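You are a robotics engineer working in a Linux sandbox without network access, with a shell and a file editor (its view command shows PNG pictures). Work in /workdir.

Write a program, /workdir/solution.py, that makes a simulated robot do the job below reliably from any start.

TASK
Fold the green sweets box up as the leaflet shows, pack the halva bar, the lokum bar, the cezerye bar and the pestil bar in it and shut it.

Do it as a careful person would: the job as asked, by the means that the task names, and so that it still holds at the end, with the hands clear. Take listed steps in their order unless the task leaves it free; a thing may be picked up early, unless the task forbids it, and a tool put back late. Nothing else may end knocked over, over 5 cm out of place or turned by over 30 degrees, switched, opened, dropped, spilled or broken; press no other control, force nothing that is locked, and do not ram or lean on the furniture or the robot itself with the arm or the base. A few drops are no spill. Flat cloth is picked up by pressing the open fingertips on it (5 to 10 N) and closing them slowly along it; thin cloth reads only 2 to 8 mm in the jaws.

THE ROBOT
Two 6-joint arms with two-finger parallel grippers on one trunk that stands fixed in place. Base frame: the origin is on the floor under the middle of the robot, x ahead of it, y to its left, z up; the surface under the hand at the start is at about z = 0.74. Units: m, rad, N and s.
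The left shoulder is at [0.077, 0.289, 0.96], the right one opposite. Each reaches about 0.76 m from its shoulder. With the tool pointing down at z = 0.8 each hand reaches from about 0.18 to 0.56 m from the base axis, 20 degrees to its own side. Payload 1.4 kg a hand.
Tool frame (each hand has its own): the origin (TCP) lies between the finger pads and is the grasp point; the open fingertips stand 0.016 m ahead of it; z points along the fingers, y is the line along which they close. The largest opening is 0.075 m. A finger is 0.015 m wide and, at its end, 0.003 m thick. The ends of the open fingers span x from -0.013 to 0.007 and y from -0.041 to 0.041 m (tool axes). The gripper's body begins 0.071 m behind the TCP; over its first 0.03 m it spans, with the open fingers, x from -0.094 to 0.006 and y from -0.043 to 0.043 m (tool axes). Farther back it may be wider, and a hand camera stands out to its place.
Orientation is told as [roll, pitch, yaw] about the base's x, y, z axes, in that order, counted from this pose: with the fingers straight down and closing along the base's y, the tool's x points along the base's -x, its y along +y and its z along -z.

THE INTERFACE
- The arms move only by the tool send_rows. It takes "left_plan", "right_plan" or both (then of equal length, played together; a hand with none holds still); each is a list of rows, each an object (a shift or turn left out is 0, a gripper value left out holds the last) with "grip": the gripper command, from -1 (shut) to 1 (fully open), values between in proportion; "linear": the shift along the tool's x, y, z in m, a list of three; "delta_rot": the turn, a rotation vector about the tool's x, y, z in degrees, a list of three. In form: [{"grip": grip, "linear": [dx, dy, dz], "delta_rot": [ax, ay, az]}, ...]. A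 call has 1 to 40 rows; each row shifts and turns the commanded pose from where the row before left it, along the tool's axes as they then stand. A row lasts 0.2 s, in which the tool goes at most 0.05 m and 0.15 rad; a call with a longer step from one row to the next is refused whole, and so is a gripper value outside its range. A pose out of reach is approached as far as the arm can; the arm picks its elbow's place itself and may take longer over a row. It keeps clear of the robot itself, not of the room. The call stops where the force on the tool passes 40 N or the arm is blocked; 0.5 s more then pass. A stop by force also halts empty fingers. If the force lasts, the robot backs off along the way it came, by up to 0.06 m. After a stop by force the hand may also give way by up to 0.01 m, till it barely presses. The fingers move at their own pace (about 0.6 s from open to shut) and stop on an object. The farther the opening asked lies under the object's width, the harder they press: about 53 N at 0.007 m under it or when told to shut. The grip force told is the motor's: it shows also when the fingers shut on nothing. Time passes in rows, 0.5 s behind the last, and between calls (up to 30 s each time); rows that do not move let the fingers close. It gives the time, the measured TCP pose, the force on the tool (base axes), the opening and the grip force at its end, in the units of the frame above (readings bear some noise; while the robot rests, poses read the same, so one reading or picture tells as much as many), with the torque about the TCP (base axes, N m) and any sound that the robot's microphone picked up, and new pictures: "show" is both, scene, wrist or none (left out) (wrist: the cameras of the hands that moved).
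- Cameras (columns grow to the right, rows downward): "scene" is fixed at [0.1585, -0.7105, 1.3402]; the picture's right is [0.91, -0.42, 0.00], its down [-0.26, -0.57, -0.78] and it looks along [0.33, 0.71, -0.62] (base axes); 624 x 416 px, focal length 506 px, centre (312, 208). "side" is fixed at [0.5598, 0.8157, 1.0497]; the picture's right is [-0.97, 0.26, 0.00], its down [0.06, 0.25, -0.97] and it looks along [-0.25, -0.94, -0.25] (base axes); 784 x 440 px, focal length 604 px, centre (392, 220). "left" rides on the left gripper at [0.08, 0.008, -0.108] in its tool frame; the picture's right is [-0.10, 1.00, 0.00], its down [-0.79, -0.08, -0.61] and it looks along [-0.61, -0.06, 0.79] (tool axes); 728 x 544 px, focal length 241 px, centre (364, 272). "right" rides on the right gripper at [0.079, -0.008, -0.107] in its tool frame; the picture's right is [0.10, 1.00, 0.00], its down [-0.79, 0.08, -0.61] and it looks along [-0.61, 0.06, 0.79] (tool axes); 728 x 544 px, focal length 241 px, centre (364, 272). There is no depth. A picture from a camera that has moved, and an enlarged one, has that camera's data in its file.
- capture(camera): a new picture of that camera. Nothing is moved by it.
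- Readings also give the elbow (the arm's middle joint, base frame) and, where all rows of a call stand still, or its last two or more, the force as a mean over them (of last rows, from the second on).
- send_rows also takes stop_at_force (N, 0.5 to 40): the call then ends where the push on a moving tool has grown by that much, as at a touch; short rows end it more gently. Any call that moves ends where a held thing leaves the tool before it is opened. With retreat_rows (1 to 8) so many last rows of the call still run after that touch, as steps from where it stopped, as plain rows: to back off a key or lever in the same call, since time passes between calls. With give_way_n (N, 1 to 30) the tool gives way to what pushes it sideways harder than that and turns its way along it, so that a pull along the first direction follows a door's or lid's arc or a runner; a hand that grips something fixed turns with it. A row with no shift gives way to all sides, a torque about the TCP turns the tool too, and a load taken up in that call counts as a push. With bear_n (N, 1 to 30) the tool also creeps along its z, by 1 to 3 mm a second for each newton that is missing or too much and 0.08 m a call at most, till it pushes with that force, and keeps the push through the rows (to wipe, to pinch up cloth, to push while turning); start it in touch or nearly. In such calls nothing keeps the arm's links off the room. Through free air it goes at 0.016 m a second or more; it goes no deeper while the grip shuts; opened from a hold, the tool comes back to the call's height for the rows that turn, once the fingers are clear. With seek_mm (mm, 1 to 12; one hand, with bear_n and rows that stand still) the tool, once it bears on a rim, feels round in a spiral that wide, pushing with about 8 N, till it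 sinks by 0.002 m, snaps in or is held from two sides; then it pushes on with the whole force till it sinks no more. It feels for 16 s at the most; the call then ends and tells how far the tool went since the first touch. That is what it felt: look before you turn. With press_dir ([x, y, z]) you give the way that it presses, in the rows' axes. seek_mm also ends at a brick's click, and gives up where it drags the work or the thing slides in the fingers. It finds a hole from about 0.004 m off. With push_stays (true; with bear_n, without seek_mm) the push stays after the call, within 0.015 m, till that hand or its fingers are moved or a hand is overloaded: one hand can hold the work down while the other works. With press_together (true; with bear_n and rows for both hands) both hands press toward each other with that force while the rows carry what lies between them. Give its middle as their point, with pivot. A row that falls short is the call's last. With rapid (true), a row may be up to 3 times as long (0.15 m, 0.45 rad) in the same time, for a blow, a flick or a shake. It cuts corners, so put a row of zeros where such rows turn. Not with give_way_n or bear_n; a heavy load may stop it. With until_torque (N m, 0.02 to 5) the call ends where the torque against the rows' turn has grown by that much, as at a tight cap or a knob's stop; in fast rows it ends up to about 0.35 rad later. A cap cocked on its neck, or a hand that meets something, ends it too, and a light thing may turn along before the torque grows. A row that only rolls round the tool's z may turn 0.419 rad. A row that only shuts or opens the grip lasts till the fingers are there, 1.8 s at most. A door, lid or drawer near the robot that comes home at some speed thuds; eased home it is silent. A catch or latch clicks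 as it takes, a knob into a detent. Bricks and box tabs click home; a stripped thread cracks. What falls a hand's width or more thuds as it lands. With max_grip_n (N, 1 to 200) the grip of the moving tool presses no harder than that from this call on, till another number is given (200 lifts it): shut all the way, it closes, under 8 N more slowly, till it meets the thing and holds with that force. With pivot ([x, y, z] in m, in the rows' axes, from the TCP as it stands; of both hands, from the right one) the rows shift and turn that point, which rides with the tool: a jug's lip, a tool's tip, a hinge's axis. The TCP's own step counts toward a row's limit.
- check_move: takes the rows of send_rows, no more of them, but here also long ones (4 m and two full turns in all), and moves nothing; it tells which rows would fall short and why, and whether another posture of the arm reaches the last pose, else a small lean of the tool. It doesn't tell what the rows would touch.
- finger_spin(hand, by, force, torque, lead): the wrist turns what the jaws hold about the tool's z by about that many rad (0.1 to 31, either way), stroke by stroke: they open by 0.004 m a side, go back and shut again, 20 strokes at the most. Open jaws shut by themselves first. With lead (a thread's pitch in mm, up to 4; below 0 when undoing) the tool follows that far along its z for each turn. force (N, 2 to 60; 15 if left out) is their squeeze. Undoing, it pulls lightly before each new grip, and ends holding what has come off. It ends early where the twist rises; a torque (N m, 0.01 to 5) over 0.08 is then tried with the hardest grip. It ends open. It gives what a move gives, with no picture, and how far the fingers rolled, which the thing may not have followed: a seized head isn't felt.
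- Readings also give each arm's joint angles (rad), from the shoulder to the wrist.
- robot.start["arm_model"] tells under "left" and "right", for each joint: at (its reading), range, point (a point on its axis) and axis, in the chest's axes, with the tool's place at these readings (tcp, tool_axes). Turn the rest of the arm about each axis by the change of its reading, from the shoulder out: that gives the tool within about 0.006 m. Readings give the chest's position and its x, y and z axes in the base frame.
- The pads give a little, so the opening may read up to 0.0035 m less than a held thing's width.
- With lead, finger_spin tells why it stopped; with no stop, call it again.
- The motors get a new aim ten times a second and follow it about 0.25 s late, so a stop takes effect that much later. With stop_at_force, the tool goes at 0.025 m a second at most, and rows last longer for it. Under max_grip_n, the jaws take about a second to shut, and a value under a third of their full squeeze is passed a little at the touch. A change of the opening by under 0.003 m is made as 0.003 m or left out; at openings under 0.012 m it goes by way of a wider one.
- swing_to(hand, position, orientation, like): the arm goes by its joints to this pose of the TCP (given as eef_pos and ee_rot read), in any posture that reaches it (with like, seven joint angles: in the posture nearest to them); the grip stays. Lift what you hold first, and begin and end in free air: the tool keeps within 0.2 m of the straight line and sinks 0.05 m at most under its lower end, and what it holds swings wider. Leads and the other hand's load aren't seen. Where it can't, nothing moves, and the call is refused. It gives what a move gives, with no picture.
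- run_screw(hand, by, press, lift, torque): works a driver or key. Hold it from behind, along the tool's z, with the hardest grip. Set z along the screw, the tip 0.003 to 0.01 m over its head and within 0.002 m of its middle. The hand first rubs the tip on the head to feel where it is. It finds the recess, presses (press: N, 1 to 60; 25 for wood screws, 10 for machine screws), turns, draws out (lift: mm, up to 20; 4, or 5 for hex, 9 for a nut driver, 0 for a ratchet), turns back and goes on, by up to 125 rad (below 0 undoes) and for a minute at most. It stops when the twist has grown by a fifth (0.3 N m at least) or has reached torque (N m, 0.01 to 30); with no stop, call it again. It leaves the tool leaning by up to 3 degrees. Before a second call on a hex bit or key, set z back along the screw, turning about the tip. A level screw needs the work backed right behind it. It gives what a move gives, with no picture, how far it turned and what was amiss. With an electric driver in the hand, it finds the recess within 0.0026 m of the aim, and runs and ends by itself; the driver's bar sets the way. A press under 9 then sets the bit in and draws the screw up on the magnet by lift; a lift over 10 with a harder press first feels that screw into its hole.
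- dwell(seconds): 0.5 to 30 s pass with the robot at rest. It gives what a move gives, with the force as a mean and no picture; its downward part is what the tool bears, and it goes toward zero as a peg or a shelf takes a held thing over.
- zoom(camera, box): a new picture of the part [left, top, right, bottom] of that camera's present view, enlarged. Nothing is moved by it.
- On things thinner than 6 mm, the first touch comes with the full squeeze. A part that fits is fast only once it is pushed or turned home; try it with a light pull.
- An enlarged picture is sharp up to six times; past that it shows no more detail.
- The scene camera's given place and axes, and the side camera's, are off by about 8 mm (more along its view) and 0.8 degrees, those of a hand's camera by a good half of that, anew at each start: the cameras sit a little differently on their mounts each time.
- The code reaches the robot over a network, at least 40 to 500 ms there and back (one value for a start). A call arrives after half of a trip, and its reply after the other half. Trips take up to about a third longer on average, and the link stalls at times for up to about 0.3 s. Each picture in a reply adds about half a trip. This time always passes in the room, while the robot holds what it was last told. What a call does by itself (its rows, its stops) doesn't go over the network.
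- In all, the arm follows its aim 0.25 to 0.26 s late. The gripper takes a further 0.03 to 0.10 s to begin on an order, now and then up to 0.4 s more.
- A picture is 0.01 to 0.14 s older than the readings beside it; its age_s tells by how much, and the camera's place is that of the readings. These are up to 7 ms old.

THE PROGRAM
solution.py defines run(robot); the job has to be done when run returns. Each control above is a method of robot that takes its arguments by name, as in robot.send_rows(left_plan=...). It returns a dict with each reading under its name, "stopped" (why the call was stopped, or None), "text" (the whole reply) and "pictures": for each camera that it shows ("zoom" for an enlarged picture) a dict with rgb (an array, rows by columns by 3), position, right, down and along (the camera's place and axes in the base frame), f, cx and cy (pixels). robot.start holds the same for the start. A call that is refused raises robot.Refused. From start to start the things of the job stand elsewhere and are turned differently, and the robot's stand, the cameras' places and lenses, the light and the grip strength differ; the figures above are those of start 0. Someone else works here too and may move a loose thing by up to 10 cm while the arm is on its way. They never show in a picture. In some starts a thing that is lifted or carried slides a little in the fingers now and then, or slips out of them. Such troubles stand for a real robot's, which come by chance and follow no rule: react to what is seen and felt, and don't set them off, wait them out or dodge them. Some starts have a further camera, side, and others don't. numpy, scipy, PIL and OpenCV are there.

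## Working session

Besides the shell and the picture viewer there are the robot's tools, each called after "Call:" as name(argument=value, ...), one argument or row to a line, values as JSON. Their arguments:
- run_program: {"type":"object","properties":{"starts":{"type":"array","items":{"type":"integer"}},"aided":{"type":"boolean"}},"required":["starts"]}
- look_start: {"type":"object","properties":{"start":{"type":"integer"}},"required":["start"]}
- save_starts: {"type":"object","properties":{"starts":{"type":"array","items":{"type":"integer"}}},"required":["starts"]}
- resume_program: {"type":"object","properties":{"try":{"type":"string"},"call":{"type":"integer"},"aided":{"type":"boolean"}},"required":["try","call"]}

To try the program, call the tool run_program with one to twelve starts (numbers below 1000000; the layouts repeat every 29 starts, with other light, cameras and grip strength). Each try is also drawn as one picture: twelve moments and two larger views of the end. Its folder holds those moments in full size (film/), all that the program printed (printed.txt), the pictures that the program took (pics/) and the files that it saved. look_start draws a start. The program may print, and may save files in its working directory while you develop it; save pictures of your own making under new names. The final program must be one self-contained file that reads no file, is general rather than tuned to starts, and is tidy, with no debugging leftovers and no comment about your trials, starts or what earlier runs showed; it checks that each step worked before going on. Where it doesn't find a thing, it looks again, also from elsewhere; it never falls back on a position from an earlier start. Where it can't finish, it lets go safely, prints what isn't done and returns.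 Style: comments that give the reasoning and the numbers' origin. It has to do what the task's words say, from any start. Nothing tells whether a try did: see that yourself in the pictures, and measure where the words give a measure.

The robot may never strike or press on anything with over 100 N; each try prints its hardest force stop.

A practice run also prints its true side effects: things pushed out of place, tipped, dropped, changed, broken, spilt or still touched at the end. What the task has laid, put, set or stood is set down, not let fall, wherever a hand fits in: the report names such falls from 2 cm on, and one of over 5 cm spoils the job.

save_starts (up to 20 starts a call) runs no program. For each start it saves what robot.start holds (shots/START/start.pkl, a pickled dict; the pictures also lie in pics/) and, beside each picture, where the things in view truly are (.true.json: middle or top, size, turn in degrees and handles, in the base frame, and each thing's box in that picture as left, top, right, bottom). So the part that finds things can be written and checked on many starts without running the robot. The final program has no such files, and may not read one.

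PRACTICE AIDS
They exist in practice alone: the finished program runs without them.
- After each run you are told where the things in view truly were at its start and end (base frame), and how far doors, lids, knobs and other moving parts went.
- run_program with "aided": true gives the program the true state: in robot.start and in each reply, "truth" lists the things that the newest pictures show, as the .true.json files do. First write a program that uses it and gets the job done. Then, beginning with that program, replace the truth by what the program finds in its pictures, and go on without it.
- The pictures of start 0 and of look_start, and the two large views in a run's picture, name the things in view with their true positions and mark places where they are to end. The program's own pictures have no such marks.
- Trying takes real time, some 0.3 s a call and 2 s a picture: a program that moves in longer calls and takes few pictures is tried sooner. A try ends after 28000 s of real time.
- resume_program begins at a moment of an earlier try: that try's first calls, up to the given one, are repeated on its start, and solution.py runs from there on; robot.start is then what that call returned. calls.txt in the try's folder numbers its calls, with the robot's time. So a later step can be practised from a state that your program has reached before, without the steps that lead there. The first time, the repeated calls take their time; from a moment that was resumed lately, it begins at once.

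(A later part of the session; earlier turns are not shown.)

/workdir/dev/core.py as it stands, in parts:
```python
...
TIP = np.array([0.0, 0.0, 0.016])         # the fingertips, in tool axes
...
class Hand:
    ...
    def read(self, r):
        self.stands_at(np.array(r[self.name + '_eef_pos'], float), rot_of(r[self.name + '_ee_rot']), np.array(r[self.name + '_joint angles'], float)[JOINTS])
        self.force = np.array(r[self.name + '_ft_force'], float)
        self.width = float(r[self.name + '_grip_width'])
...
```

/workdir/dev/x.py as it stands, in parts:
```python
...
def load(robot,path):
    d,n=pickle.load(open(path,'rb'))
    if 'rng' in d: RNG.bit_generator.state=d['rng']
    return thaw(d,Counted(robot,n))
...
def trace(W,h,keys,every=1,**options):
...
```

```bash
cd /workdir; for s in 1005 1022 1008; do grep -A12 "STEP lift #1" runs/108_start$s/log.txt | cut -c1-220; done; sed -n 121,184p dev/fold.py; sed -n 281,365p dev/fold.py
```

```text
STEP lift #1 call 1060 t 1788 real 2260 cpu 218
SLIDE -9 [ -0.004   0.043 -58.621]
READY right 61 1.18
look 1063 r 163/184 off [-4.0, 3.0, 2.0] 0 wing- 87/92
  SCAN ('wing-',) [86.] [93.] 25 22
look 1081 lrss 1160/1540 off [-4.0, 4.0, 2.0] 1 
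  now [363.0, -98.0] -61 front 90 top 90 inner 89 flap 71 side+ 89 fear+ 90 bear+ 92 wing+ 97 side- 90 fear- 90 bear- 93 wing- 94
READY right 91 0.95
look 1088 l 128/154 off [-4.0, 4.0, 2.0] 1 
look 1091 r 93/120 off [-4.0, 4.0, 2.0] 2 
  SCAN ('wing+',) [97.] [87.] 22 40
look 1117 lrss 924/1214 off [-3.0, 5.0, 1.0] 0 wing+ 86/91
  now [363.0, -97.0] -62 front 90 top 90 inner 89 back 5 lid -2 flap 70 side+ 89 fear+ 90 bear+ 92 wing+ 86 side- 90 fear- 90 bear- 91 wing- 94
STEP lift #1 call 1195 t 1916 real 2436 cpu 226
SLIDE -9 [ 0.007  0.101 -2.104]
READY right 61 1.18
look 1198 r 181/219 off [8.0, 2.0, 1.0] 0 
look 1215 lrss 955/1360 off [8.0, 2.0, 1.0] -1 
  now [403.0, -35.0] -30 front 89 top 90 inner 89 flap 73 side+ 90 fear+ 90 bear+ 91 wing+ 91 side- 89 fear- 90 bear- 92 wing- 92
READY left 184 0.97
look 1223 r 149/167 off [7.0, 2.0, 1.0] 0 
  SEARCH same 0.63 0.69
look 1226 l 114/182 off [7.0, 3.0, 1.0] 0 
look 1249 lrss 745/1036 off [8.0, 3.0, 1.0] 0 lid 6/0
  now [402.0, -34.0] -29 front 89 top 90 inner 89 back 22 lid 6 flap 73 side+ 89 fear+ 90 bear+ 91 wing+ 90 side- 89 fear- 90 bear- 93 wing- 91
STEP raise #1 call 1252 t 2005 real 2566 cpu 234
STEP lift #1 call 995 t 1493 real 1891 cpu 177
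READY left 88 0.84
look 1001 r 116/153 off [14.0, -0.0, -1.0] 0 wing+ 90/94
  SEARCH same 0.69 0.67
look 1004 l 92/133 off [13.0, -1.0, -1.0] 0 wing+ 90/94
  SCAN ('wing+',) [90.] [81.] 16 23
  SEARCH moved 0.77 0.77
look 1027 lrss 936/1214 off [13.0, -1.0, -1.0] 0 lid 3/-0 wing+ 80/88
  now [424.0, 106.0] 144 front 89 top 90 inner 89 back 16 lid 3 flap 71 side+ 89 fear+ 90 bear+ 88 wing+ 80 side- 89 fear- 90 bear- 89 wing- 94
STEP raise #1 call 1030 t 1549 real 1981 cpu 181
READY right 985 0.75
look 1036 l 170/204 off [14.0, 0.0, -1.0] 0 lid 3/-0 wing+ 80/88
  SEARCH same 0.58 0.58
def sweep(W, h, steps):
    """The balls of an arm along a stroke."""
    return shape_of(W, h, [steps[j] for j in np.linspace(0, len(steps) - 1, 11).astype(int)])

def press_poses(W, h, places, states, mate, force):
    """Poses of the shut fingers on these places (listed best first), best first, each with its worth."""
    i, lean, toward, spin = grid(np.arange(len(places)), (12, 26, 38, 50), np.arange(0, 360, 30), np.arange(0, 360, 24))
    R = leaning(lean, toward, spin)
    p = np.array(places)[i] - apply(R, lowest_corner(R))
    cost = 0.002 * lean + 0.02 * i
    _, room, joints = W.hands[h].chain.ik(p, R)
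    score = np.minimum((room - 0.03) / 0.2, 1.3)
    if len(mate[0]):
        # Crossed arms lock each other in: each wrist has to keep to its own side of the other.
        apart = (joints[:, 1, 1, None] - mate[0][:, 4 - ARM_BALLS, 1]) * (1 if h == 'left' else -1)
        score = np.minimum(score, 0.4 + apart.min(1) / 0.1)
    for box, who in [(states[0], (mate[0][::max(1, len(mate[0]) - 1)], [], mate[2]))] + [(b, NOBODY) for b in states[1:]] + [(states[0], mate)]:
        k = np.flatnonzero(score > 0.15)
        k = k[np.argsort((cost - score)[k])]
        if who is mate:
            score[k[150:]], k = 0, k[:150]
        if len(k):
            score[k] = np.minimum(score[k], ease(W, h, p[k], R[k], 0.0, box, who, ROLL * int(places[0][2] > TABLE + 0.02), floor=0.15, push=np.r_[-force * UP, 0, 0, 0]))
    return [(score[k] - cost[k], (p[k], R[k])) for k in np.argsort(cost - score)[:4] if score[k] > 0.15]

def look_again(W, h):
    """A last look from a hand before it touches the box; if that has been moved, the stroke has to be planned anew."""
    before = W.box
    W.loosen(0.002, 1)
    look(W, [h])
    if max(np.linalg.norm(W.box.at(0, y) - before.at(0, y)) for y in (-100, 100)) > 0.025:
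        raise Trouble('the box has moved')

# The soft arm makes a force by aiming centimetres too deep, so it would strike if the force rose quickly before it has landed.
LANDING = (0.03, 0.1, 0.18, 0.28, 0.45)     # shares of about 14 N, row by row
def press(W, h, pose):
    """Come down on the box from just above, looking first, and keep it pressed on the table."""
    before = W.box
    look_again(W, h)
    p, R = carried(pose, before, W.box)
    move(W, h, [Key(p + 0.004 * UP, R)] + [Key(p, R, loads=[(-u * HOLD * UP, TIP)]) for u in (*LANDING, 0.7, 1)])
    W.hands[h].holds = True

HOLD = 14.0     # N: with this the table's friction takes the few newtons with which the other hand pushes
def pair(W, stroke, box, spots):
    """The best hand and variant for a stroke with the box at this place, and poses for the other hand on the spots."""
    options = sorted(sum((stroke.rate(W, h, box) for h in HANDS), []), reverse=True)
    best = -9, None, None, None
    for worth, h, i in options[:1] + options[2:40:7]:
        if worth < best[0] + 0.15:
            break
        if not spots:
            return worth, h, i, None
        steps = stroke.steps(box, i)
        if stroke.helper:
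            worth = min(worth, max(stroke.helper.rate(W, other(h), box, mate=sweep(W, h, steps[stroke.held - 2:-5])), default=(-9,))[0])
        steps = steps[:stroke.held]
        states = [steps[j].box for j in np.linspace(0, len(steps) - 4, 6).astype(int)]
        poses = press_poses(W, other(h), [box.at(*s) for s in spots], states, sweep(W, h, steps), HOLD)
        if poses and min(worth, poses[0][0]) > best[0]:
            best = min(worth, poses[0][0]), h, i, poses
    return best

# ---------------------------------------------------------------- sliding the box to where a stroke is easy
def choose(W, stroke, spots=(), may_slide=True):
    """As `pair`, after sliding the box to a better place if that pays."""
    worth, h, i, poses = pair(W, stroke, W.box, spots)
    for _ in range(3):
        d = better_place(W, stroke, spots, worth) if may_slide and worth < 0.55 else None
        if d is None:
            break
        note('SLIDE', round(worth, 2), np.round(d, 3))
        slide(W, d)
        worth, h, i, poses = pair(W, stroke, W.box, spots)
        if worth > 0.4:
            break
    note('READY', str(h), i, round(worth, 2))
    return worth, h, i, poses

def get_ready(W, stroke, spots=(), may_slide=True):
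    """Bring one hand to the stroke's start and set the other on the floor at one of the spots. Gives hand and variant."""
    stroke.failed = W.tried[:] if may_slide else []
    _, h, i, poses = choose(W, stroke, spots, may_slide)
    if h is None:
        raise Trouble('out of reach')
    if may_slide:
        W.tried.append((h, stroke.axes(W.box)[i]))
    g, steps = other(h), stroke.steps(W.box, i)[:stroke.held]
    holder, mate = W.hands[g], sweep(W, h, steps)
    p, R = holder.true()
    stays = min(ease(W, g, p[None] + 0.004 * UP, R[None], holder.width, s.box, mate, ROLL * int(p[2] > TABLE + 0.04), push=holder.push)[0] for s in steps[::4])
    if spots and holder.holds and stays > 0.7 and min(np.linalg.norm(W.box.at(*s) - holder.tip()) for s in spots) < 0.025:
        way = find_way(W, h, (steps[0].p, steps[0].R), steps[0].opening)
        if way is not None:
            follow_way(W, h, way, steps[0].opening)
            return h, i
    let_go(W, g)
    if not spots and stays < 0.9:
        park(W, g, mate)
    travel(W, h, (steps[0].p, steps[0].R), steps[0].opening)
    if not spots:
        return h, i
    for _, (p, R) in poses:
        way = find_way(W, g, (p + 0.02 * UP, R), 0.0)
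        if way is not None:
            follow_way(W, g, way, 0.0)
            press(W, g, (p, R))
            return h, i
    raise Trouble('no way for the holding hand')

def push_stroke(box, name, spots, there, back, carry=0.0, crush=0.0, face=-1, touching=(), count=2500):
    """Shut fingertips push a panel through `there`, a list of crease angles, press on it with the force `crush`, and let it
    come `back`. While the panel is low the finger's shank carries its edge by friction, pressing against it with `carry`."""
    path = there + back
    j = RNG.integers(len(spots), size=count)
    lean, toward, spin, follow = (RNG.uniform(0, 1, (count, 4)) ** [0.7, 1, 1, 2] * [52, 360, 360, 0.6]).T
    R_all = box.R.T @ leaning(lean, toward, spin)
    # The hand may turn along with the panel by the share `follow`.
    turned = [lg(box.R.T @ box.with_(a).frames()[0][NAMES.index(name)] @ box.with_(path[len(path) // 3]).frames()[0][NAMES.index(name)].T @ box.R) for a in path]
    def keys(box, k):
        out = []
        for angles, turn in zip(path, turned):
            b, R = box.with_(angles), box.R @ rv(follow[k, None] * turn) @ R_all[k]
            p, uv = np.zeros((len(k), 3)), np.zeros((len(k), 2))
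            for n in np.unique(j[k]):
                p[j[k] == n], uv[j[k] == n] = touch(b, name, spots[n], R[j[k] == n], 0.0, face)
            outward, away = normal(b, name, face), way_off(b, name, face)
            key = Key(p, R, 0.0, b, [(-carry * np.clip(-outward[2] / 0.5 - 0.3, 0, 1) * away, TIP)])
            # Bad are a contact near the crease, a finger that points away from the face, and one that overhangs a low edge.
            key.into, key.cost = -away, 30 * np.maximum(lever(name, np.array(spots[0]) / 1000) - 0.004 - lever(name, uv), 0)
            key.cost += 0.3 * np.maximum(R[..., 2] @ outward, 0)
            key.rise = np.clip(-2 * outward[2], 0, 1) * np.clip((outward[2] + 0.94) * 8, 0, 1)
            if outward[2] < -0.6:
                rays = SHUT_EDGES @ R.transpose(0, 2, 1)
                height, ahead = rays[..., 2] - rays[..., 2].min(1, keepdims=True), -rays @ away
                ramp = np.degrees((np.where(height < 0.004, ahead, -1).max(1) - np.where(height < 0.018, ahead, -1).max(1)) / 0.014)
                key.cost += 0.004 * (25 - np.degrees(-R[..., 2] @ away)).clip(0) + 0.04 * np.maximum(-12 - ramp, 0)
            out.append(key)
        def off(key):
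            return [key.off(-0.007 * key.into), key.off(-0.009 * key.into - 0.035 * key.R[..., 2])]
        ends, peak = off(out[0])[::-1] + off(out[-1]), out[len(there) - 1]
        # Leaning the force downward, as far as friction allows, keeps it from shoving the box.
        down = (peak.into - 0.4 * UP) / np.linalg.norm(peak.into - 0.4 * UP)
        hard = [peak.plus(u * crush * down) for u in (0.25, 0.5, 0.75, 1, 1, 1, 1, 0.6, 0.25) if crush]
        for key in out[len(there):]:
            key.into = None
        return ends[:2] + out[:len(there)] + hard + out[len(there):] + ends[2:]
    return Stroke(box, keys, 0.002 * lean + 0.04 * j + 0.15 * follow, (name, *touching))
```

```bash
cd /workdir; cat > /tmp/tl2.py <<'E'
import sys,pickle,numpy as np,re,glob
for d in sorted(glob.glob(f'/workdir/runs/{sys.argv[1]}_start*')):
    f=open(d+'/trace.pkl','rb'); R=[]
    while True:
        try: R.append(pickle.load(f))
        except EOFError: break
    L=open(d+'/log.txt').read()
    st=[(m[1],int(m[2])) for m in re.finditer(r'STEP (.*) call (\d+)',L)]
    k=[i for i,s in enumerate(st) if s[0]=='lokum #1']
    out=[]
    for (n,a),(n2,b) in zip(st[k[0]:],st[k[0]+1:]):
        seg=L[L.index('STEP '+n+' call'):L.index('STEP '+n2+' call')]
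        T=[(r['n'],r['true'][3]) for r in R if a<=r['n']<=b and r['true'] and (r['true'][3] or 0)>3]
        if T: out.append(f"\n   {n} [{a}-{b}] {'SLIDE' if 'SLIDE' in seg else ''}: "+' '.join(f'{c}:{t:.0f}' for c,t in T))
    print(d[-4:],*out)
E
python3 /tmp/tl2.py 108; sed -n 185,280p dev/fold.py
```

```text
1002 
   lift #1 [1663-1719] SLIDE: 1700:4 1701:4 1702:6 1703:6 1704:5
1005 
   lift #1 [1060-1120] SLIDE: 1101:4 1102:8 1103:11 1104:14 1105:17 1106:20 1107:22 1108:22 1109:18 1110:12 1111:8 
   lift #2 [1120-1159] : 1143:4
1008 
   lift #1 [995-1030] : 1013:4 1014:6 1015:6 1016:4 
   raise #1 [1030-1082] : 1052:8 1053:8 1054:11 1055:14 1056:15 1057:16 1058:16 1059:16 1060:19 1061:12 1062:9 1063:8 1064:8 1065:8 1066:12
1011 
   lift #1 [1429-1486] SLIDE: 1468:7 1469:10 1470:13 1471:13 1472:12 1473:7
1014 
   lift #1 [1326-1382] SLIDE: 1363:4 1364:6 1365:9 1366:10 1367:10 1368:8 
   raise #2 [1533-1576] : 1559:9 1560:10 1561:16
1015 
   lift #1 [1067-1122] SLIDE: 1105:5 1106:5 1107:4
1016 
   lift #1 [1014-1047] : 1031:5 1032:5 1033:5
1017 
   lift #1 [1243-1281] : 1262:6 1263:11 1264:14 1265:16 1266:16 1267:16 1268:7
1018
1020 
   lift #1 [1150-1208] SLIDE: 1190:5 1191:7 1192:7 1193:6 1194:4
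1022 
   lift #1 [1195-1252] SLIDE: 1233:4 1234:7 1235:9 1236:10 1237:9 1238:4
1024 
   lift #1 [1385-1421] : 1404:4 1405:6 1406:8 1407:8 1408:7 1409:5
def shifted(box, d):
    """The box moved by x, y (m) and turned (degrees)."""
    return Box(box.pos + [d[0], d[1], 0], Rz(d[2]) @ box.R, box.ang)

def tall(bar):
    """A bar's block drawn out upward and downward, so that a gap to it is the one seen from above."""
    return bar[0], bar[1], bar[2] + UP

def slide_path(W, d):
    """The steps of a slide, which turns the box before, while or after shifting it, or None. The box must
    meet nothing on the way, and its floor must stay where the table is known to be."""
    Rs, ts = W.box.frames()
    rim = (ts[E_PANEL] + apply(Rs[E_PANEL], E_POINT))[::3] - W.box.pos
    end = shifted(W.box, d)
    if any(cv2.pointPolygonTest(W.table, end.at(x, y)[:2].tolist(), False) < 0 for x in (-90, 90) for y in (-60, 60)):
        return None
    blocks = [TRUNK['plate'], TRUNK['column']] + [tall(b) if name in BARS else b for name, b in W.things.items()]
    for corner in np.array([np.array(d) / 2, (d[0], d[1], 0), (0, 0, d[2])]):
        path = np.concatenate([np.linspace(a, b, int(np.abs((b - a) / [0.02, 0.02, 7]).max()) + 2) for a, b in ((0 * corner, corner), (corner, d))])
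        points = np.array([W.box.pos + [x, y, 0] + rim @ Rz(turn).T for x, y, turn in path])
        gaps = np.array([block_gap(points, 0, b).min(1) for b in blocks])
        if np.all(gaps.min(1) >= np.minimum(0.012, gaps[:, 0] - 0.001)):
            return path
    return None

def handles(box):
    """Places where the jaws can pinch a standing wall: panel, spot and the bearing of its outside."""
    out = [('side' + t, (s * 120, y), 90 - 90 * s) for t, s in SIDES for y in (0, -30, 30) if box.ang['side' + t] > 55]
    return out + [('front', (x, -90), -90) for x in (0, -40, 40) if min(box.ang[n] for n in ('front', 'top', 'inner')) > 80]

def drag_stroke(box, path):
    """The open fingertips press on the floor and take the box along, since they grip it twice as well as the table does."""
    out, side, flip = grid(np.arange(0, 180, 20), np.arange(-40, 41, 10), (90, -90))
    R_all = turns(out, 2) @ turns(side, 0) @ turns(flip, 2) @ R0
    def keys(box, k):
        def key(d, press, ahead=np.zeros(3)):
            b = shifted(box, d)
            R, pull = b.R @ R_all[k], 0.3 * ahead * [1, 1, 0] / (np.linalg.norm(ahead[:2]) + 0.001)
            return Key(b.at(0, 0, 1.5) - apply(R, lowest_corner(R) * [1, 0, 1]), R, 0.06, b, [(press * (pull - UP), TIP)])
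        on = [key(path[0], 12 * u) for u in (*LANDING, 0.7, 1)] + [key(b, 12, b - a) for a, b in zip(path, path[1:])] + [key(path[-1], press) for press in (8, 2)]
        return [on[0].off(z * UP) for z in (0.025, 0.005)] + on + [on[-1].off(z * UP) for z in (0.006, 0.03)]
    return Stroke(box, keys, 0.003 * np.abs(side), ())

def slide_stroke(box, path, only=None):
    """The jaws pinch a wall and take the box along, lifted a little so that they don't press it on the table."""
    grips = [g for g in handles(box) if only in (None, g[0])]
    if not grips:
        return drag_stroke(box, path)
    j, side, flip = grid(np.arange(len(grips)), np.arange(-40, 41, 10), (90, -90))
    out = np.array([g[2] for g in grips])[j]
    R_all = turns(out, 2) @ turns(side, 0) @ turns(flip, 2) @ R0
    def keys(box, k):
        def key(d, lift, opening):
            b = shifted(box, d)
            R = b.R @ R_all[k]
            return Key(np.array([b.at(*spot, 0, name) for name, spot, _ in grips])[j[k]] + lift * UP - R @ TIP, R, max(opening, 0.004), b, ask=opening)
        first = [key(path[0], 0.05, 0.034), key(path[0], 0, 0.034)] + [key(path[0], 0, 0)] * 5
        return first + [key(d, 0.004, 0) for d in path] + [key(path[-1], 0, 0)] + [key(path[-1], z, 0.034) for z in (0, 0, 0.05)]
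    return Stroke(box, keys, 0.003 * np.abs(side) + 0.03 * (j % 3 > 0), [g[0] for g in grips] + ['top', 'inner'])

def better_place(W, stroke, spots, now):
    """The slide that makes a stroke easiest for the least effort, or None; found by sampling ever closer round the best."""
    def effort(d):
        return 0.1 + 1.2 * np.hypot(d[0], d[1]) + 0.002 * abs(d[2])
    found = []
    for spread in (1, 1.5, 0.5, 0.3):
        middle = max(found)[1] if found and spread < 1 else np.r_[(np.array([0.38, 0]) - W.box.pos[:2]) / 2, 0]
        tries = middle + spread * RNG.normal(0, 1, (200, 3)) * [0.04, 0.06, 30]
        for d in itertools.islice((d for d in tries if slide_path(W, d) is not None), 20):
            b = shifted(W.box, d)
            worths = [max(stroke.rate(W, h, b, True), default=(-1,))[0] for h in HANDS]
            if stroke.helper:
                worths = np.minimum(worths, [max(stroke.helper.rate(W, other(h), b, True), default=(-1,))[0] for h in HANDS])
            if spots:
                far = [np.linalg.norm(b.pos[:2] - W.hands[other(h)].chain.foot[:2]) for h in HANDS]
                worths = np.minimum(worths, (0.64 - np.array(far)) / 0.1)
            found.append((min(max(worths), 1.0) - effort(d), tuple(d)))
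    guesses, slides = map(np.array, zip(*found, (-9, (0, 0, 0))))
    best, worth, d = (now, None), now, slides[-1]
    for _ in range(20):
        # The guesses leave out how the two arms hinder each other, so round a place that has proved poor they count for less.
        guesses -= np.exp(-np.sum(((slides - d) / (0.05, 0.05, 20)) ** 2, 1)) * np.maximum(guesses - max(worth, -0.2), 0)
        if guesses.max() < best[0] + 0.1:
            break
        d = slides[guesses.argmax()]
        worth = min(pair(W, stroke, shifted(W.box, d), spots)[0], pair(W, slide_stroke(W.box, slide_path(W, d)), W.box, ())[0] + 0.4, 1.0) - effort(d)
        if worth > max(best[0], -1):
            best = worth, d
    return best[1]

def slide(W, d):
    reached = perform(W, slide_stroke(W.box, slide_path(W, d)), may_slide=False, max_grip_n=20)
    W.box = reached.box.with_(W.box.ang)
    W.loosen(0.008, 3)
    observe(W)
```

```bash
cd /workdir; cat > /tmp/tl3.py <<'E'
import sys,pickle,numpy as np
d,a,b=sys.argv[1:4]; f=open(f'/workdir/runs/{d}/trace.pkl','rb'); R=[]
while True:
    try: R.append(pickle.load(f))
    except EOFError: break
R=[r for r in R if int(a)<=r['n']<=int(b)]; TIP=np.array([0,0,0.016])
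def s(v): return ','.join(str(int(round(x))) for x in v)
bp,bR=R[0]['box']
for i,r in enumerate(R):
    T=r['true']; o=[]
    for h in 'left','right':
        H=r['hands'][h]; p,Q=H['pose']; pa,Qa=H['aim']
        o+=[h[0],s((p+Q@TIP-bp)@bR*1000),'lag',s((pa+Qa@TIP-p-Q@TIP)@bR*1000),f"w{H['width']*1000:.0f}"]
    print(r['n'],*o,('| '+' '.join(f'{T[2][k]:.0f}' if k in T[2] else '?' for k in('back','lid'))+f' tilt {T[3]}') if T else '')
E
python3 /tmp/tl3.py 108_start1005 1097 1114; echo; python3 /tmp/tl3.py 108_start1005 1138 1153; echo; python3 /tmp/tl3.py 108_start1017 1258 1273;  echo; python3 /tmp/tl3.py 108_start1008 1044 1072
```

```text
1097 l 2,-70,50 lag 0,1,1 w0 r 99,180,18 lag 1,0,2 w45 | ? -0 tilt 0
1098 l 3,-70,50 lag 0,1,1 w0 r 100,178,16 lag 0,3,5 w27 | ? -0 tilt 0
1099 l 3,-70,50 lag 0,1,1 w0 r 92,178,20 lag 0,2,0 w3 | ? 0 tilt 0
1100 l 3,-70,50 lag 0,2,1 w0 r 93,177,29 lag -2,1,2 w3 | ? -0 tilt 1
1101 l 3,-70,50 lag -1,1,1 w0 r 91,173,47 lag 0,-2,0 w3 | ? 0 tilt 4
1102 l 3,-74,50 lag 0,6,1 w0 r 90,168,66 lag 1,-5,-5 w3 | ? 1 tilt 8
1103 l 2,-77,50 lag 1,9,1 w0 r 90,161,83 lag 1,-8,-9 w3 | ? 4 tilt 11
1104 l 1,-79,49 lag 1,11,2 w0 r 91,153,98 lag 1,-11,-12 w3 | ? 5 tilt 14
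1105 l 1,-81,49 lag 1,14,2 w0 r 91,142,114 lag 1,-14,-19 w3 | ? 7 tilt 17
1106 l 1,-83,48 lag 2,16,3 w0 r 92,131,128 lag 0,-17,-25 w3 | ? 9 tilt 20
1107 l 0,-86,47 lag 2,18,3 w0 r 94,115,139 lag -2,-18,-32 w3 | ? 10 tilt 22
1108 l 0,-86,47 lag 2,18,4 w0 r 94,99,147 lag -3,-18,-37 w3 | ? 11 tilt 22
1109 l 0,-83,48 lag 2,15,3 w0 r 96,120,131 lag -3,-16,-25 w3 | ? 10 tilt 18
1110 l -1,-83,47 lag 3,15,4 w0 r 96,137,109 lag -4,-11,-12 w3 | ? 6 tilt 12
1111 l -3,-82,44 lag 7,14,7 w0 r 95,152,88 lag -3,-7,-5 w3 | ? 5 tilt 8
1112 l -6,-81,41 lag 10,12,12 w0 r 98,139,69 lag -3,12,9 w46 | 4 -2 tilt 0
1113 l -6,-81,41 lag 10,12,12 w0 r 100,142,72 lag -1,8,6 w46 | 4 -2 tilt 0
1114 l -6,-81,41 lag 10,12,12 w0 r 86,115,63 lag 6,20,20 w46 | 4 ? tilt 0

1138 l -96,182,21 lag 3,-3,-1 w3 r 6,-89,23 lag -13,25,25 w1 | ? -2 tilt 0
1139 l -94,184,26 lag 0,-7,5 w3 r 7,-89,23 lag -13,25,25 w1 | ? -0 tilt 0
1140 l -94,179,41 lag 1,-7,5 w3 r 7,-89,23 lag -13,25,25 w1 | ? 0 tilt 0
1141 l -96,169,56 lag 3,-5,5 w3 r 7,-90,23 lag -13,25,26 w1 | ? 3 tilt 0
1142 l -96,159,75 lag 2,-6,-1 w3 r 7,-91,23 lag -13,28,26 w1 | ? 5 tilt 3
1143 l -95,148,89 lag 2,-6,-3 w3 r 7,-92,23 lag -13,28,26 w1 | ? 8 tilt 4
1144 l -95,135,98 lag 2,-7,-3 w3 r 7,-92,23 lag -13,28,26 w1 | ? 8 tilt 3
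1145 l -95,116,104 lag 3,-2,-1 w3 r 7,-91,22 lag -13,28,26 w1 | ? 8 tilt 1
1146 l -95,100,109 lag 2,-2,-1 w3 r 7,-91,22 lag -13,28,26 w1 | ? 8 tilt 0
1147 l -94,84,112 lag 1,-2,-1 w3 r 7,-91,22 lag -13,28,26 w1 | ? 7 tilt 0
1148 l -99,104,105 lag 4,0,-1 w3 r 7,-91,22 lag -13,27,26 w1 | ? 8 tilt 0
1149 l -96,126,96 lag 3,-1,1 w3 r 7,-90,22 lag -13,26,27 w1 | ? 7 tilt 0
1150 l -94,146,83 lag 1,-1,-1 w3 r 7,-90,22 lag -13,26,27 w1 | ? 7 tilt 0
1151 l -96,146,78 lag -2,4,1 w46 r 7,-90,22 lag -13,26,27 w1 | ? -0 tilt 0
1152 l -98,149,78 lag -1,2,0 w46 r 7,-90,21 lag -13,26,27 w1 | ? -0 tilt 0
1153 l -92,130,88 lag -10,12,-2 w46 r 8,-90,21 lag -13,26,27 w1 | 23 -0 tilt 0

1258 l 2,-73,49 lag 2,3,1 w0 r 99,197,17 lag 1,4,4 w21 | ? 0 tilt 0
1259 l 2,-73,49 lag 2,3,1 w0 r 94,200,20 lag -3,0,0 w2 | ? -0 tilt 0
1260 l 2,-73,49 lag 2,3,1 w0 r 94,197,31 lag -2,0,2 w3 | ? 1 tilt 0
1261 l 2,-75,49 lag 2,5,1 w0 r 94,192,51 lag -2,-2,0 w3 | ? 3 tilt 3
1262 l 1,-77,49 lag 2,8,1 w0 r 93,186,73 lag -2,-4,-3 w3 | ? 5 tilt 6
1263 l -2,-84,46 lag 6,15,4 w0 r 93,178,94 lag -2,-8,-9 w3 | ? 7 tilt 11
1264 l -2,-86,46 lag 6,17,4 w0 r 93,167,113 lag -2,-11,-14 w3 | ? 8 tilt 14
1265 l -3,-88,46 lag 6,19,5 w0 r 93,156,128 lag -2,-16,-18 w3 | ? 10 tilt 16
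1266 l -3,-88,46 lag 6,19,5 w0 r 93,139,142 lag -1,-16,-21 w3 | ? 13 tilt 16
1267 l -3,-88,46 lag 6,19,5 w0 r 92,120,151 lag -1,-15,-25 w3 | ? 14 tilt 16
1268 l -2,-83,47 lag 6,13,4 w0 r 92,89,140 lag -1,-3,-10 w3 | ? 11 tilt 7
1269 l -2,-82,47 lag 6,11,3 w0 r 92,106,130 lag -1,-2,-3 w3 | ? 11 tilt 3
1270 l -2,-80,47 lag 6,9,3 w0 r 93,119,118 lag -1,2,3 w3 | ? 10 tilt 0
1271 l -2,-80,48 lag 6,9,3 w0 r 93,135,109 lag -1,3,3 w3 | ? 9 tilt 0
1272 l -2,-80,48 lag 6,9,3 w0 r 93,151,99 lag -1,2,3 w3 | ? 7 tilt 0
1273 l -2,-80,48 lag 6,9,3 w0 r 92,163,88 lag -1,3,1 w3 | ? 5 tilt 0

1044 l -1,-62,47 lag -3,2,2 w0 r 22,232,38 lag 3,-2,1 w0 | ? -1 tilt 0
1045 l -1,-62,47 lag -3,2,2 w0 r 15,210,37 lag 10,13,3 w0 | ? 1 tilt 0
1046 l -1,-62,47 lag -3,2,2 w0 r 18,196,83 lag 7,7,-4 w0 | ? 4 tilt 0
1047 l -1,-62,47 lag -3,2,2 w0 r 22,188,100 lag 2,2,-2 w0 | ? 5 tilt 0
1048 l -1,-62,47 lag -3,2,2 w0 r 25,176,114 lag 0,-1,0 w0 | ? 7 tilt 0
1049 l -1,-62,47 lag -3,2,2 w0 r 30,162,117 lag -6,-6,10 w0 | ? 8 tilt 0
1050 l -1,-63,47 lag -3,3,2 w0 r 27,163,122 lag -1,-7,-2 w0 | ? 8 tilt 1
1051 l -1,-63,47 lag -3,2,2 w0 r 26,152,118 lag -3,4,4 w0 | ? 9 tilt 0
1052 l -2,-67,47 lag -2,6,2 w0 r 25,135,146 lag 0,3,-8 w0 | ? 8 tilt 8
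1053 l -2,-67,47 lag -2,7,2 w0 r 26,116,138 lag -2,-1,8 w0 | ? 9 tilt 8
1054 l -2,-70,46 lag -2,9,3 w0 r 30,94,150 lag -6,0,0 w0 | 59 9 tilt 11
1055 l -2,-72,46 lag -2,12,3 w0 r 24,58,162 lag 1,13,-9 w0 | 72 9 tilt 14
1056 l -2,-72,45 lag -2,12,3 w0 r 37,51,153 lag -14,-2,0 w0 | 75 8 tilt 15
1057 l -2,-73,45 lag -2,13,4 w0 r 8,23,158 lag 18,10,-7 w0 | 87 8 tilt 16
1058 l -2,-73,45 lag -2,13,3 w0 r 41,27,143 lag -18,-9,4 w0 | 88 6 tilt 16
1059 l -2,-73,45 lag -2,13,3 w0 r 16,31,129 lag 9,-13,19 w0 | 90 3 tilt 16
1060 l -2,-75,45 lag -2,15,4 w0 r 40,14,173 lag -18,4,-30 w0 | ? 0 tilt 19
1061 l -2,-71,46 lag -2,10,3 w0 r 13,25,135 lag 12,-11,13 w0 | 91 11 tilt 12
1062 l -2,-73,46 lag -2,13,3 w0 r 21,19,130 lag 3,-14,12 w0 | 91 14 tilt 9
1063 l -2,-73,46 lag -2,13,3 w0 r 22,18,129 lag 2,-15,13 w0 | 91 15 tilt 8
1064 l -2,-74,46 lag -2,13,3 w0 r 22,17,130 lag 2,-14,12 w0 | 91 15 tilt 8
1065 l -2,-76,46 lag -2,15,2 w0 r 26,14,132 lag -2,-11,10 w0 | 91 15 tilt 8
1066 l -4,-84,46 lag 0,24,3 w0 r 39,-41,178 lag -15,30,-45 w0 | ? 23 tilt 12
1067 l -2,-77,46 lag -1,15,2 w0 r 4,-37,144 lag 19,18,-11 w0 | ? 42 tilt 0
1068 l -2,-77,46 lag -1,15,2 w0 r 39,-13,119 lag -17,-10,5 w0 | 91 40 tilt 0
1069 l -2,-77,46 lag -1,15,2 w0 r 28,11,146 lag -3,-6,-8 w0 | ? 29 tilt 0
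1070 l -2,-77,47 lag -1,15,2 w0 r 27,33,151 lag -3,-7,-7 w0 | ? 27 tilt 0
1071 l -2,-77,46 lag -1,15,2 w0 r 22,54,153 lag 2,-6,-6 w0 | ? 24 tilt 0
1072 l -2,-76,46 lag -1,14,2 w0 r 28,79,150 lag -4,-7,-2 w0 | ? 22 tilt 0
```

```bash
cd /workdir; sed -n 236,302p runs/108_start1014/log.txt | cut -c1-170; cat dev/lk.py; sed -n 66,120p dev/fold.py
```

```text
STEP halva #1 call 1132 t 1739 real 2200 cpu 183
READY left 1215 1.08
PACK halva -20 left 0 0 0 0.068
  near [-12.0, -1.0, 0.0] 0 0.88
  grip 32.0 5.4
look 1152 l 128/175 off [-6.0, 1.0, 2.0] 1 
  grip 32.0 5.2
  SEARCH same 0.67 0.67
look 1167 lrss 915/1369 off [-6.0, -2.0, 2.0] 1 
  now [473.0, 109.0] 159 front 90 top 90 inner 89 flap 72 side+ 90 fear+ 90 bear+ 98 wing+ 93 side- 90 fear- 90 bear- 89 wing- 97
  match 0.83
  laid [[-16.0, 38.0], [-14.0, -47.0]]
STEP lokum #1 call 1170 t 1807 real 2282 cpu 194
SABOTAGE bar
READY left 285 0.89
PACK lokum 20 left -40 0 0 0.068
  near [16.0, 2.0, 0.0] -2 0.96
  grip 32.0 4.2
look 1192 l 140/174 off [-6.0, -2.0, 2.0] 1 
  grip 32.0 5.2
  SEARCH same 0.68 0.68
look 1208 lrss 908/1344 off [-6.0, -2.0, 2.0] 0 
  now [475.0, 110.0] 158 front 89 top 91 inner 89 flap 71 side+ 90 fear+ 90 bear+ 98 wing+ 94 side- 90 fear- 90 bear- 90 wing- 97
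  match 0.72
  laid [[20.0, -36.0], [17.0, 49.0]]
STEP cezerye #1 call 1211 t 1874 real 2361 cpu 203
READY right 675 0.79
PACK cezerye 60 right -24 0 0 0.068
  near [-3.0, 2.0, 0.0] 1 0.68
  grip 32.0 6.4
look 1230 r 129/166 off [-5.0, -1.0, 2.0] 0 
  grip 32.0 6.4
  SEARCH same 0.68 0.68
look 1241 lrss 837/1236 off [-6.0, -2.0, 2.0] 1 
  now [474.0, 110.0] 158 front 90 top 90 inner 89 flap 72 side+ 89 fear+ 90 bear+ 98 wing+ 93 side- 90 fear- 90 bear- 89 wing- 97
  match 0.66
  laid [[62.0, 32.0], [60.0, -53.0]]
STEP cezerye back #1 call 1244 t 1936 real 2428 cpu 211
  TRUE BARS {'halva ': [-24.0, -0.0, 10.0], 'lokum ': [19.0, -14.0, 10.0], 'cezery': [63.0, 7.0, 10.0], 'pestil': [-181.0, 260.0, 7.0]}
READY left 178 1.16
look 1254 r 163/225 off [-7.0, -2.0, 2.0] 1 
look 1257 l 85/108 off [-6.0, -2.0, 2.0] 1 
  SEARCH same 0.69 0.69
look 1265 lrss 775/1130 off [-6.0, -2.0, 2.0] 1 bear+ 96/91
  now [474.0, 110.0] 158 front 89 top 90 inner 89 flap 72 side+ 89 fear+ 90 bear+ 96 wing+ 92 side- 90 fear- 90 bear- 90 wing- 97
  match 0.52
  laid [[66.0, -22.0], [68.0, 63.0]]
  TRUE BARS {'halva ': [-24.0, -0.0, 10.0], 'lokum ': [19.0, -14.0, 10.0], 'cezery': [63.0, 19.0, 10.0], 'pestil': [-181.0, 260.0, 7.0]}
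STEP pestil #1 call 1272 t 1976 real 2480 cpu 216
SLIDE 0.31 [ -0.012  -0.026 -45.748]
READY left 9 1.16
  SEARCH same 0.68 0.68
look 1278 l 95/140 off [-5.0, -2.0, 2.0] 1 bear+ 96/91
look 1292 lrss 942/1274 off [-5.0, -1.0, 2.0] 0 
  now [467.0, 87.0] 114 front 90 top 90 inner 89 flap 70 side+ 89 fear+ 90 bear+ 93 wing+ 92 side- 89 fear- 90 bear- 90 wing- 92
READY right 885 0.79
PACK pestil -60 right -16 0 0 0.068
  near [1.0, 0.0, 0.0] -1 0.85
  grip 32.0 5.8
look 1312 r 150/179 off [-5.0, -3.0, 2.0] 0 
  grip 32.0 5.5
look 1323 lrss 965/1208 off [-4.0, -1.0, 2.0] 0 
  now [468.0, 84.0] 115 front 90 top 90 inner 89 flap 69 side+ 89 fear+ 90 bear+ 91 wing+ 92 side- 89 fear- 90 bear- 88 wing- 94
  match 0.63
  laid [[-64.0, 43.0], [-60.0, -42.0]]
STEP lift #1 call 1326 t 2067 real 2573 cpu 224
SLIDE -9 [ 0.011 -0.079 24.8  ]
exec(open('/workdir/dev/off.py').read())
import glob,json
def pic_index(d):
    """call number -> picture file, from the order of captures"""
    calls=[l.split() for l in open(f'/workdir/runs/{d}/calls.txt') if l[0].isdigit()]
    caps=[int(c[0]) for c in calls if c[3].startswith('capture')]
    files=sorted((f for f in glob.glob(f'/workdir/runs/{d}/pics/*.png') if 'zoom' not in f and not os.path.basename(f).startswith('000')),key=lambda f:int(os.path.basename(f).split('_')[0]))
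    assert len(caps)==len(files),(len(caps),len(files))
    return dict(zip(caps,files))
_IDX={}
def case(d,n):
    """world before the look, its views, the tries and the truth"""
    if d not in _IDX: _IDX[d]=pic_index(d)
    s,cams,tries=pickle.load(open(f'/workdir/runs/{d}/look_{n:04d}.pkl','rb')); W=thaw(s)
    views=[W.place_view(c,loadpic(_IDX[d][n+i])) for i,c in enumerate(cams)]
    f=f'/workdir/runs/{d}/true_{n:04d}.pkl'
    return W,views,tries,pickle.load(open(f,'rb')) if os.path.exists(f) else None
def cases(d,full=True):
    out=[]
    for f in sorted(glob.glob(f'/workdir/runs/{d}/look_*.pkl')):
        if not full or len(pickle.load(open(f,'rb'))[1])>2: out.append(int(f[-8:-4]))
    return out
def crops(box,views,name,marks=True,size=480):
    ims=[]
    for v in views:
        Rs,ts=box.frames(); uv,dep=v.project(ts[E_PANEL]+apply(Rs[E_PANEL],E_POINT)); uv=uv[dep>0.03]
        lo=np.clip(uv.min(0)-10,0,v.size-20).astype(int); hi=np.clip(uv.max(0)+10,lo+20,v.size).astype(int)
        up=max(1,int(round(size/(hi-lo).max()+0.3)))
        im=draw(box,v,up=up) if marks else cv2.resize(v.rgb[:,:,::-1].copy(),None,fx=up,fy=up,interpolation=cv2.INTER_CUBIC)
        im=im[lo[1]*up:hi[1]*up,lo[0]*up:hi[0]*up]; k=min(size*1.3/im.shape[1],size/im.shape[0]); im=cv2.resize(im,None,fx=k,fy=k,interpolation=cv2.INTER_AREA)
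        o=np.zeros((size,int(size*1.3)+1,3),np.uint8); o[:im.shape[0],:im.shape[1]]=im[:size]; ims.append(o)
    while len(ims)%2: ims.append(0*ims[0])
    cv2.imwrite(name,np.vstack([np.hstack(ims[i:i+2]) for i in range(0,len(ims),2)]))
    return sum(parts.values(), []) if isinstance(parts, dict) else parts

class Stroke:
    """A move in many variants. keys(box, k) lists its steps for the variants k, in named parts if it has any; the first
    and last are in free air. `touching` names the panels that the fingers are meant to meet."""
    def __init__(self, box, keys, cost, touching):
        steps = joined(keys(box, np.arange(len(cost))))
        self.box, self.keys, self.touching = box, keys, touching
        self.limit = dict.fromkeys(HANDS, 2.0)     # the ease that something else allows each hand and variant
        self.held = len(steps)                     # for how many steps the other hand holds the box
        self.helper = None                         # the stroke that it does after that
        self.failed = []                           # the hand and its axes in each try that has failed
        self.cost = cost + np.max([s.cost + 0 * cost for s in steps], 0)
        hardest = np.argmax([np.abs(s.push).max() for s in steps])
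        farthest = np.argmax([np.abs(s.p - steps[1].p).mean() for s in steps])
        self.samples = [steps[i] for i in sorted({*np.linspace(0, len(steps) - 1, 9).astype(int), 1, hardest, farthest})]
        # How well the hand clears the box itself is the same wherever the box lies.
        self.bound = np.full(len(cost), 1.3)
        for s in self.samples:
            k, balls = np.flatnonzero(self.bound > 0), hand_balls(s.opening)
            if len(k):
                c = s.p[k, None] + balls[:, :3] @ s.R[k].transpose(0, 2, 1)
                self.bound[k] = np.minimum(self.bound[k], clearance(c, balls[:, 3], panel_blocks(s.box), touching))
    def rate(self, W, h, box, quick=False, most=60, mate=NOBODY):
        """The best variants for a hand, with their ease less their cost; reach sifts them before clearance does."""
        samples = [s if box is self.box else s.carried(self.box, box) for s in (self.samples[2::3] if quick else self.samples)]
        score = np.minimum(self.bound, self.limit[h])
        # An arm's errors go with its posture, so after a failure the hand had better come turned by 30 degrees or more.
        R = self.axes(box)
        cost = self.cost + 0.15 * min(len(self.failed), 3) * sum(np.exp(-2 * np.sum((R - Q) ** 2, (1, 2))) for g, Q in self.failed if g == h)
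        k = np.flatnonzero(score > 0.15)
        score = score[k]
        for step in ('reach', 'clearance'):
            for s in samples:
                if len(k):
                    new = (W.hands[h].chain.ik(s.p[k], s.R[k])[1] - 0.03) / 0.2 if step == 'reach' else ease(W, h, s.p[k], s.R[k], s.opening, s.box, mate, self.touching, 0.1, s.push[k])
                    score = np.minimum(score, new)
                    k, score = k[score > 0.15], score[score > 0.15]
            if step == 'reach' and mate is not NOBODY and len(k):
                s = samples[len(samples) // 2]
                score = np.minimum(score, ease(W, h, s.p[k], s.R[k], s.opening, s.box, mate, self.touching, 0.1, s.push[k]))
                k, score = k[score > 0.15], score[score > 0.15]
            order = np.argsort(cost[k] - score)
            if step == 'reach':
                order = order[:150:3] if quick else order[:400]
            k, score = k[order], score[order]
        return [(worth, h, i) for worth, i in zip(score - cost[k], k[:most])]
    def axes(self, box):
        """The hand's axes in each variant as it sets to work."""
        return box.R @ self.box.R.T @ self.samples[2].R
    def steps(self, box, i):
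        return [s.one() for s in joined(self.keys(box, np.array([i])))]
    def parts(self, box, i):
        return {name: [s.one() for s in part] for name, part in self.keys(box, np.array([i])).items()}
```

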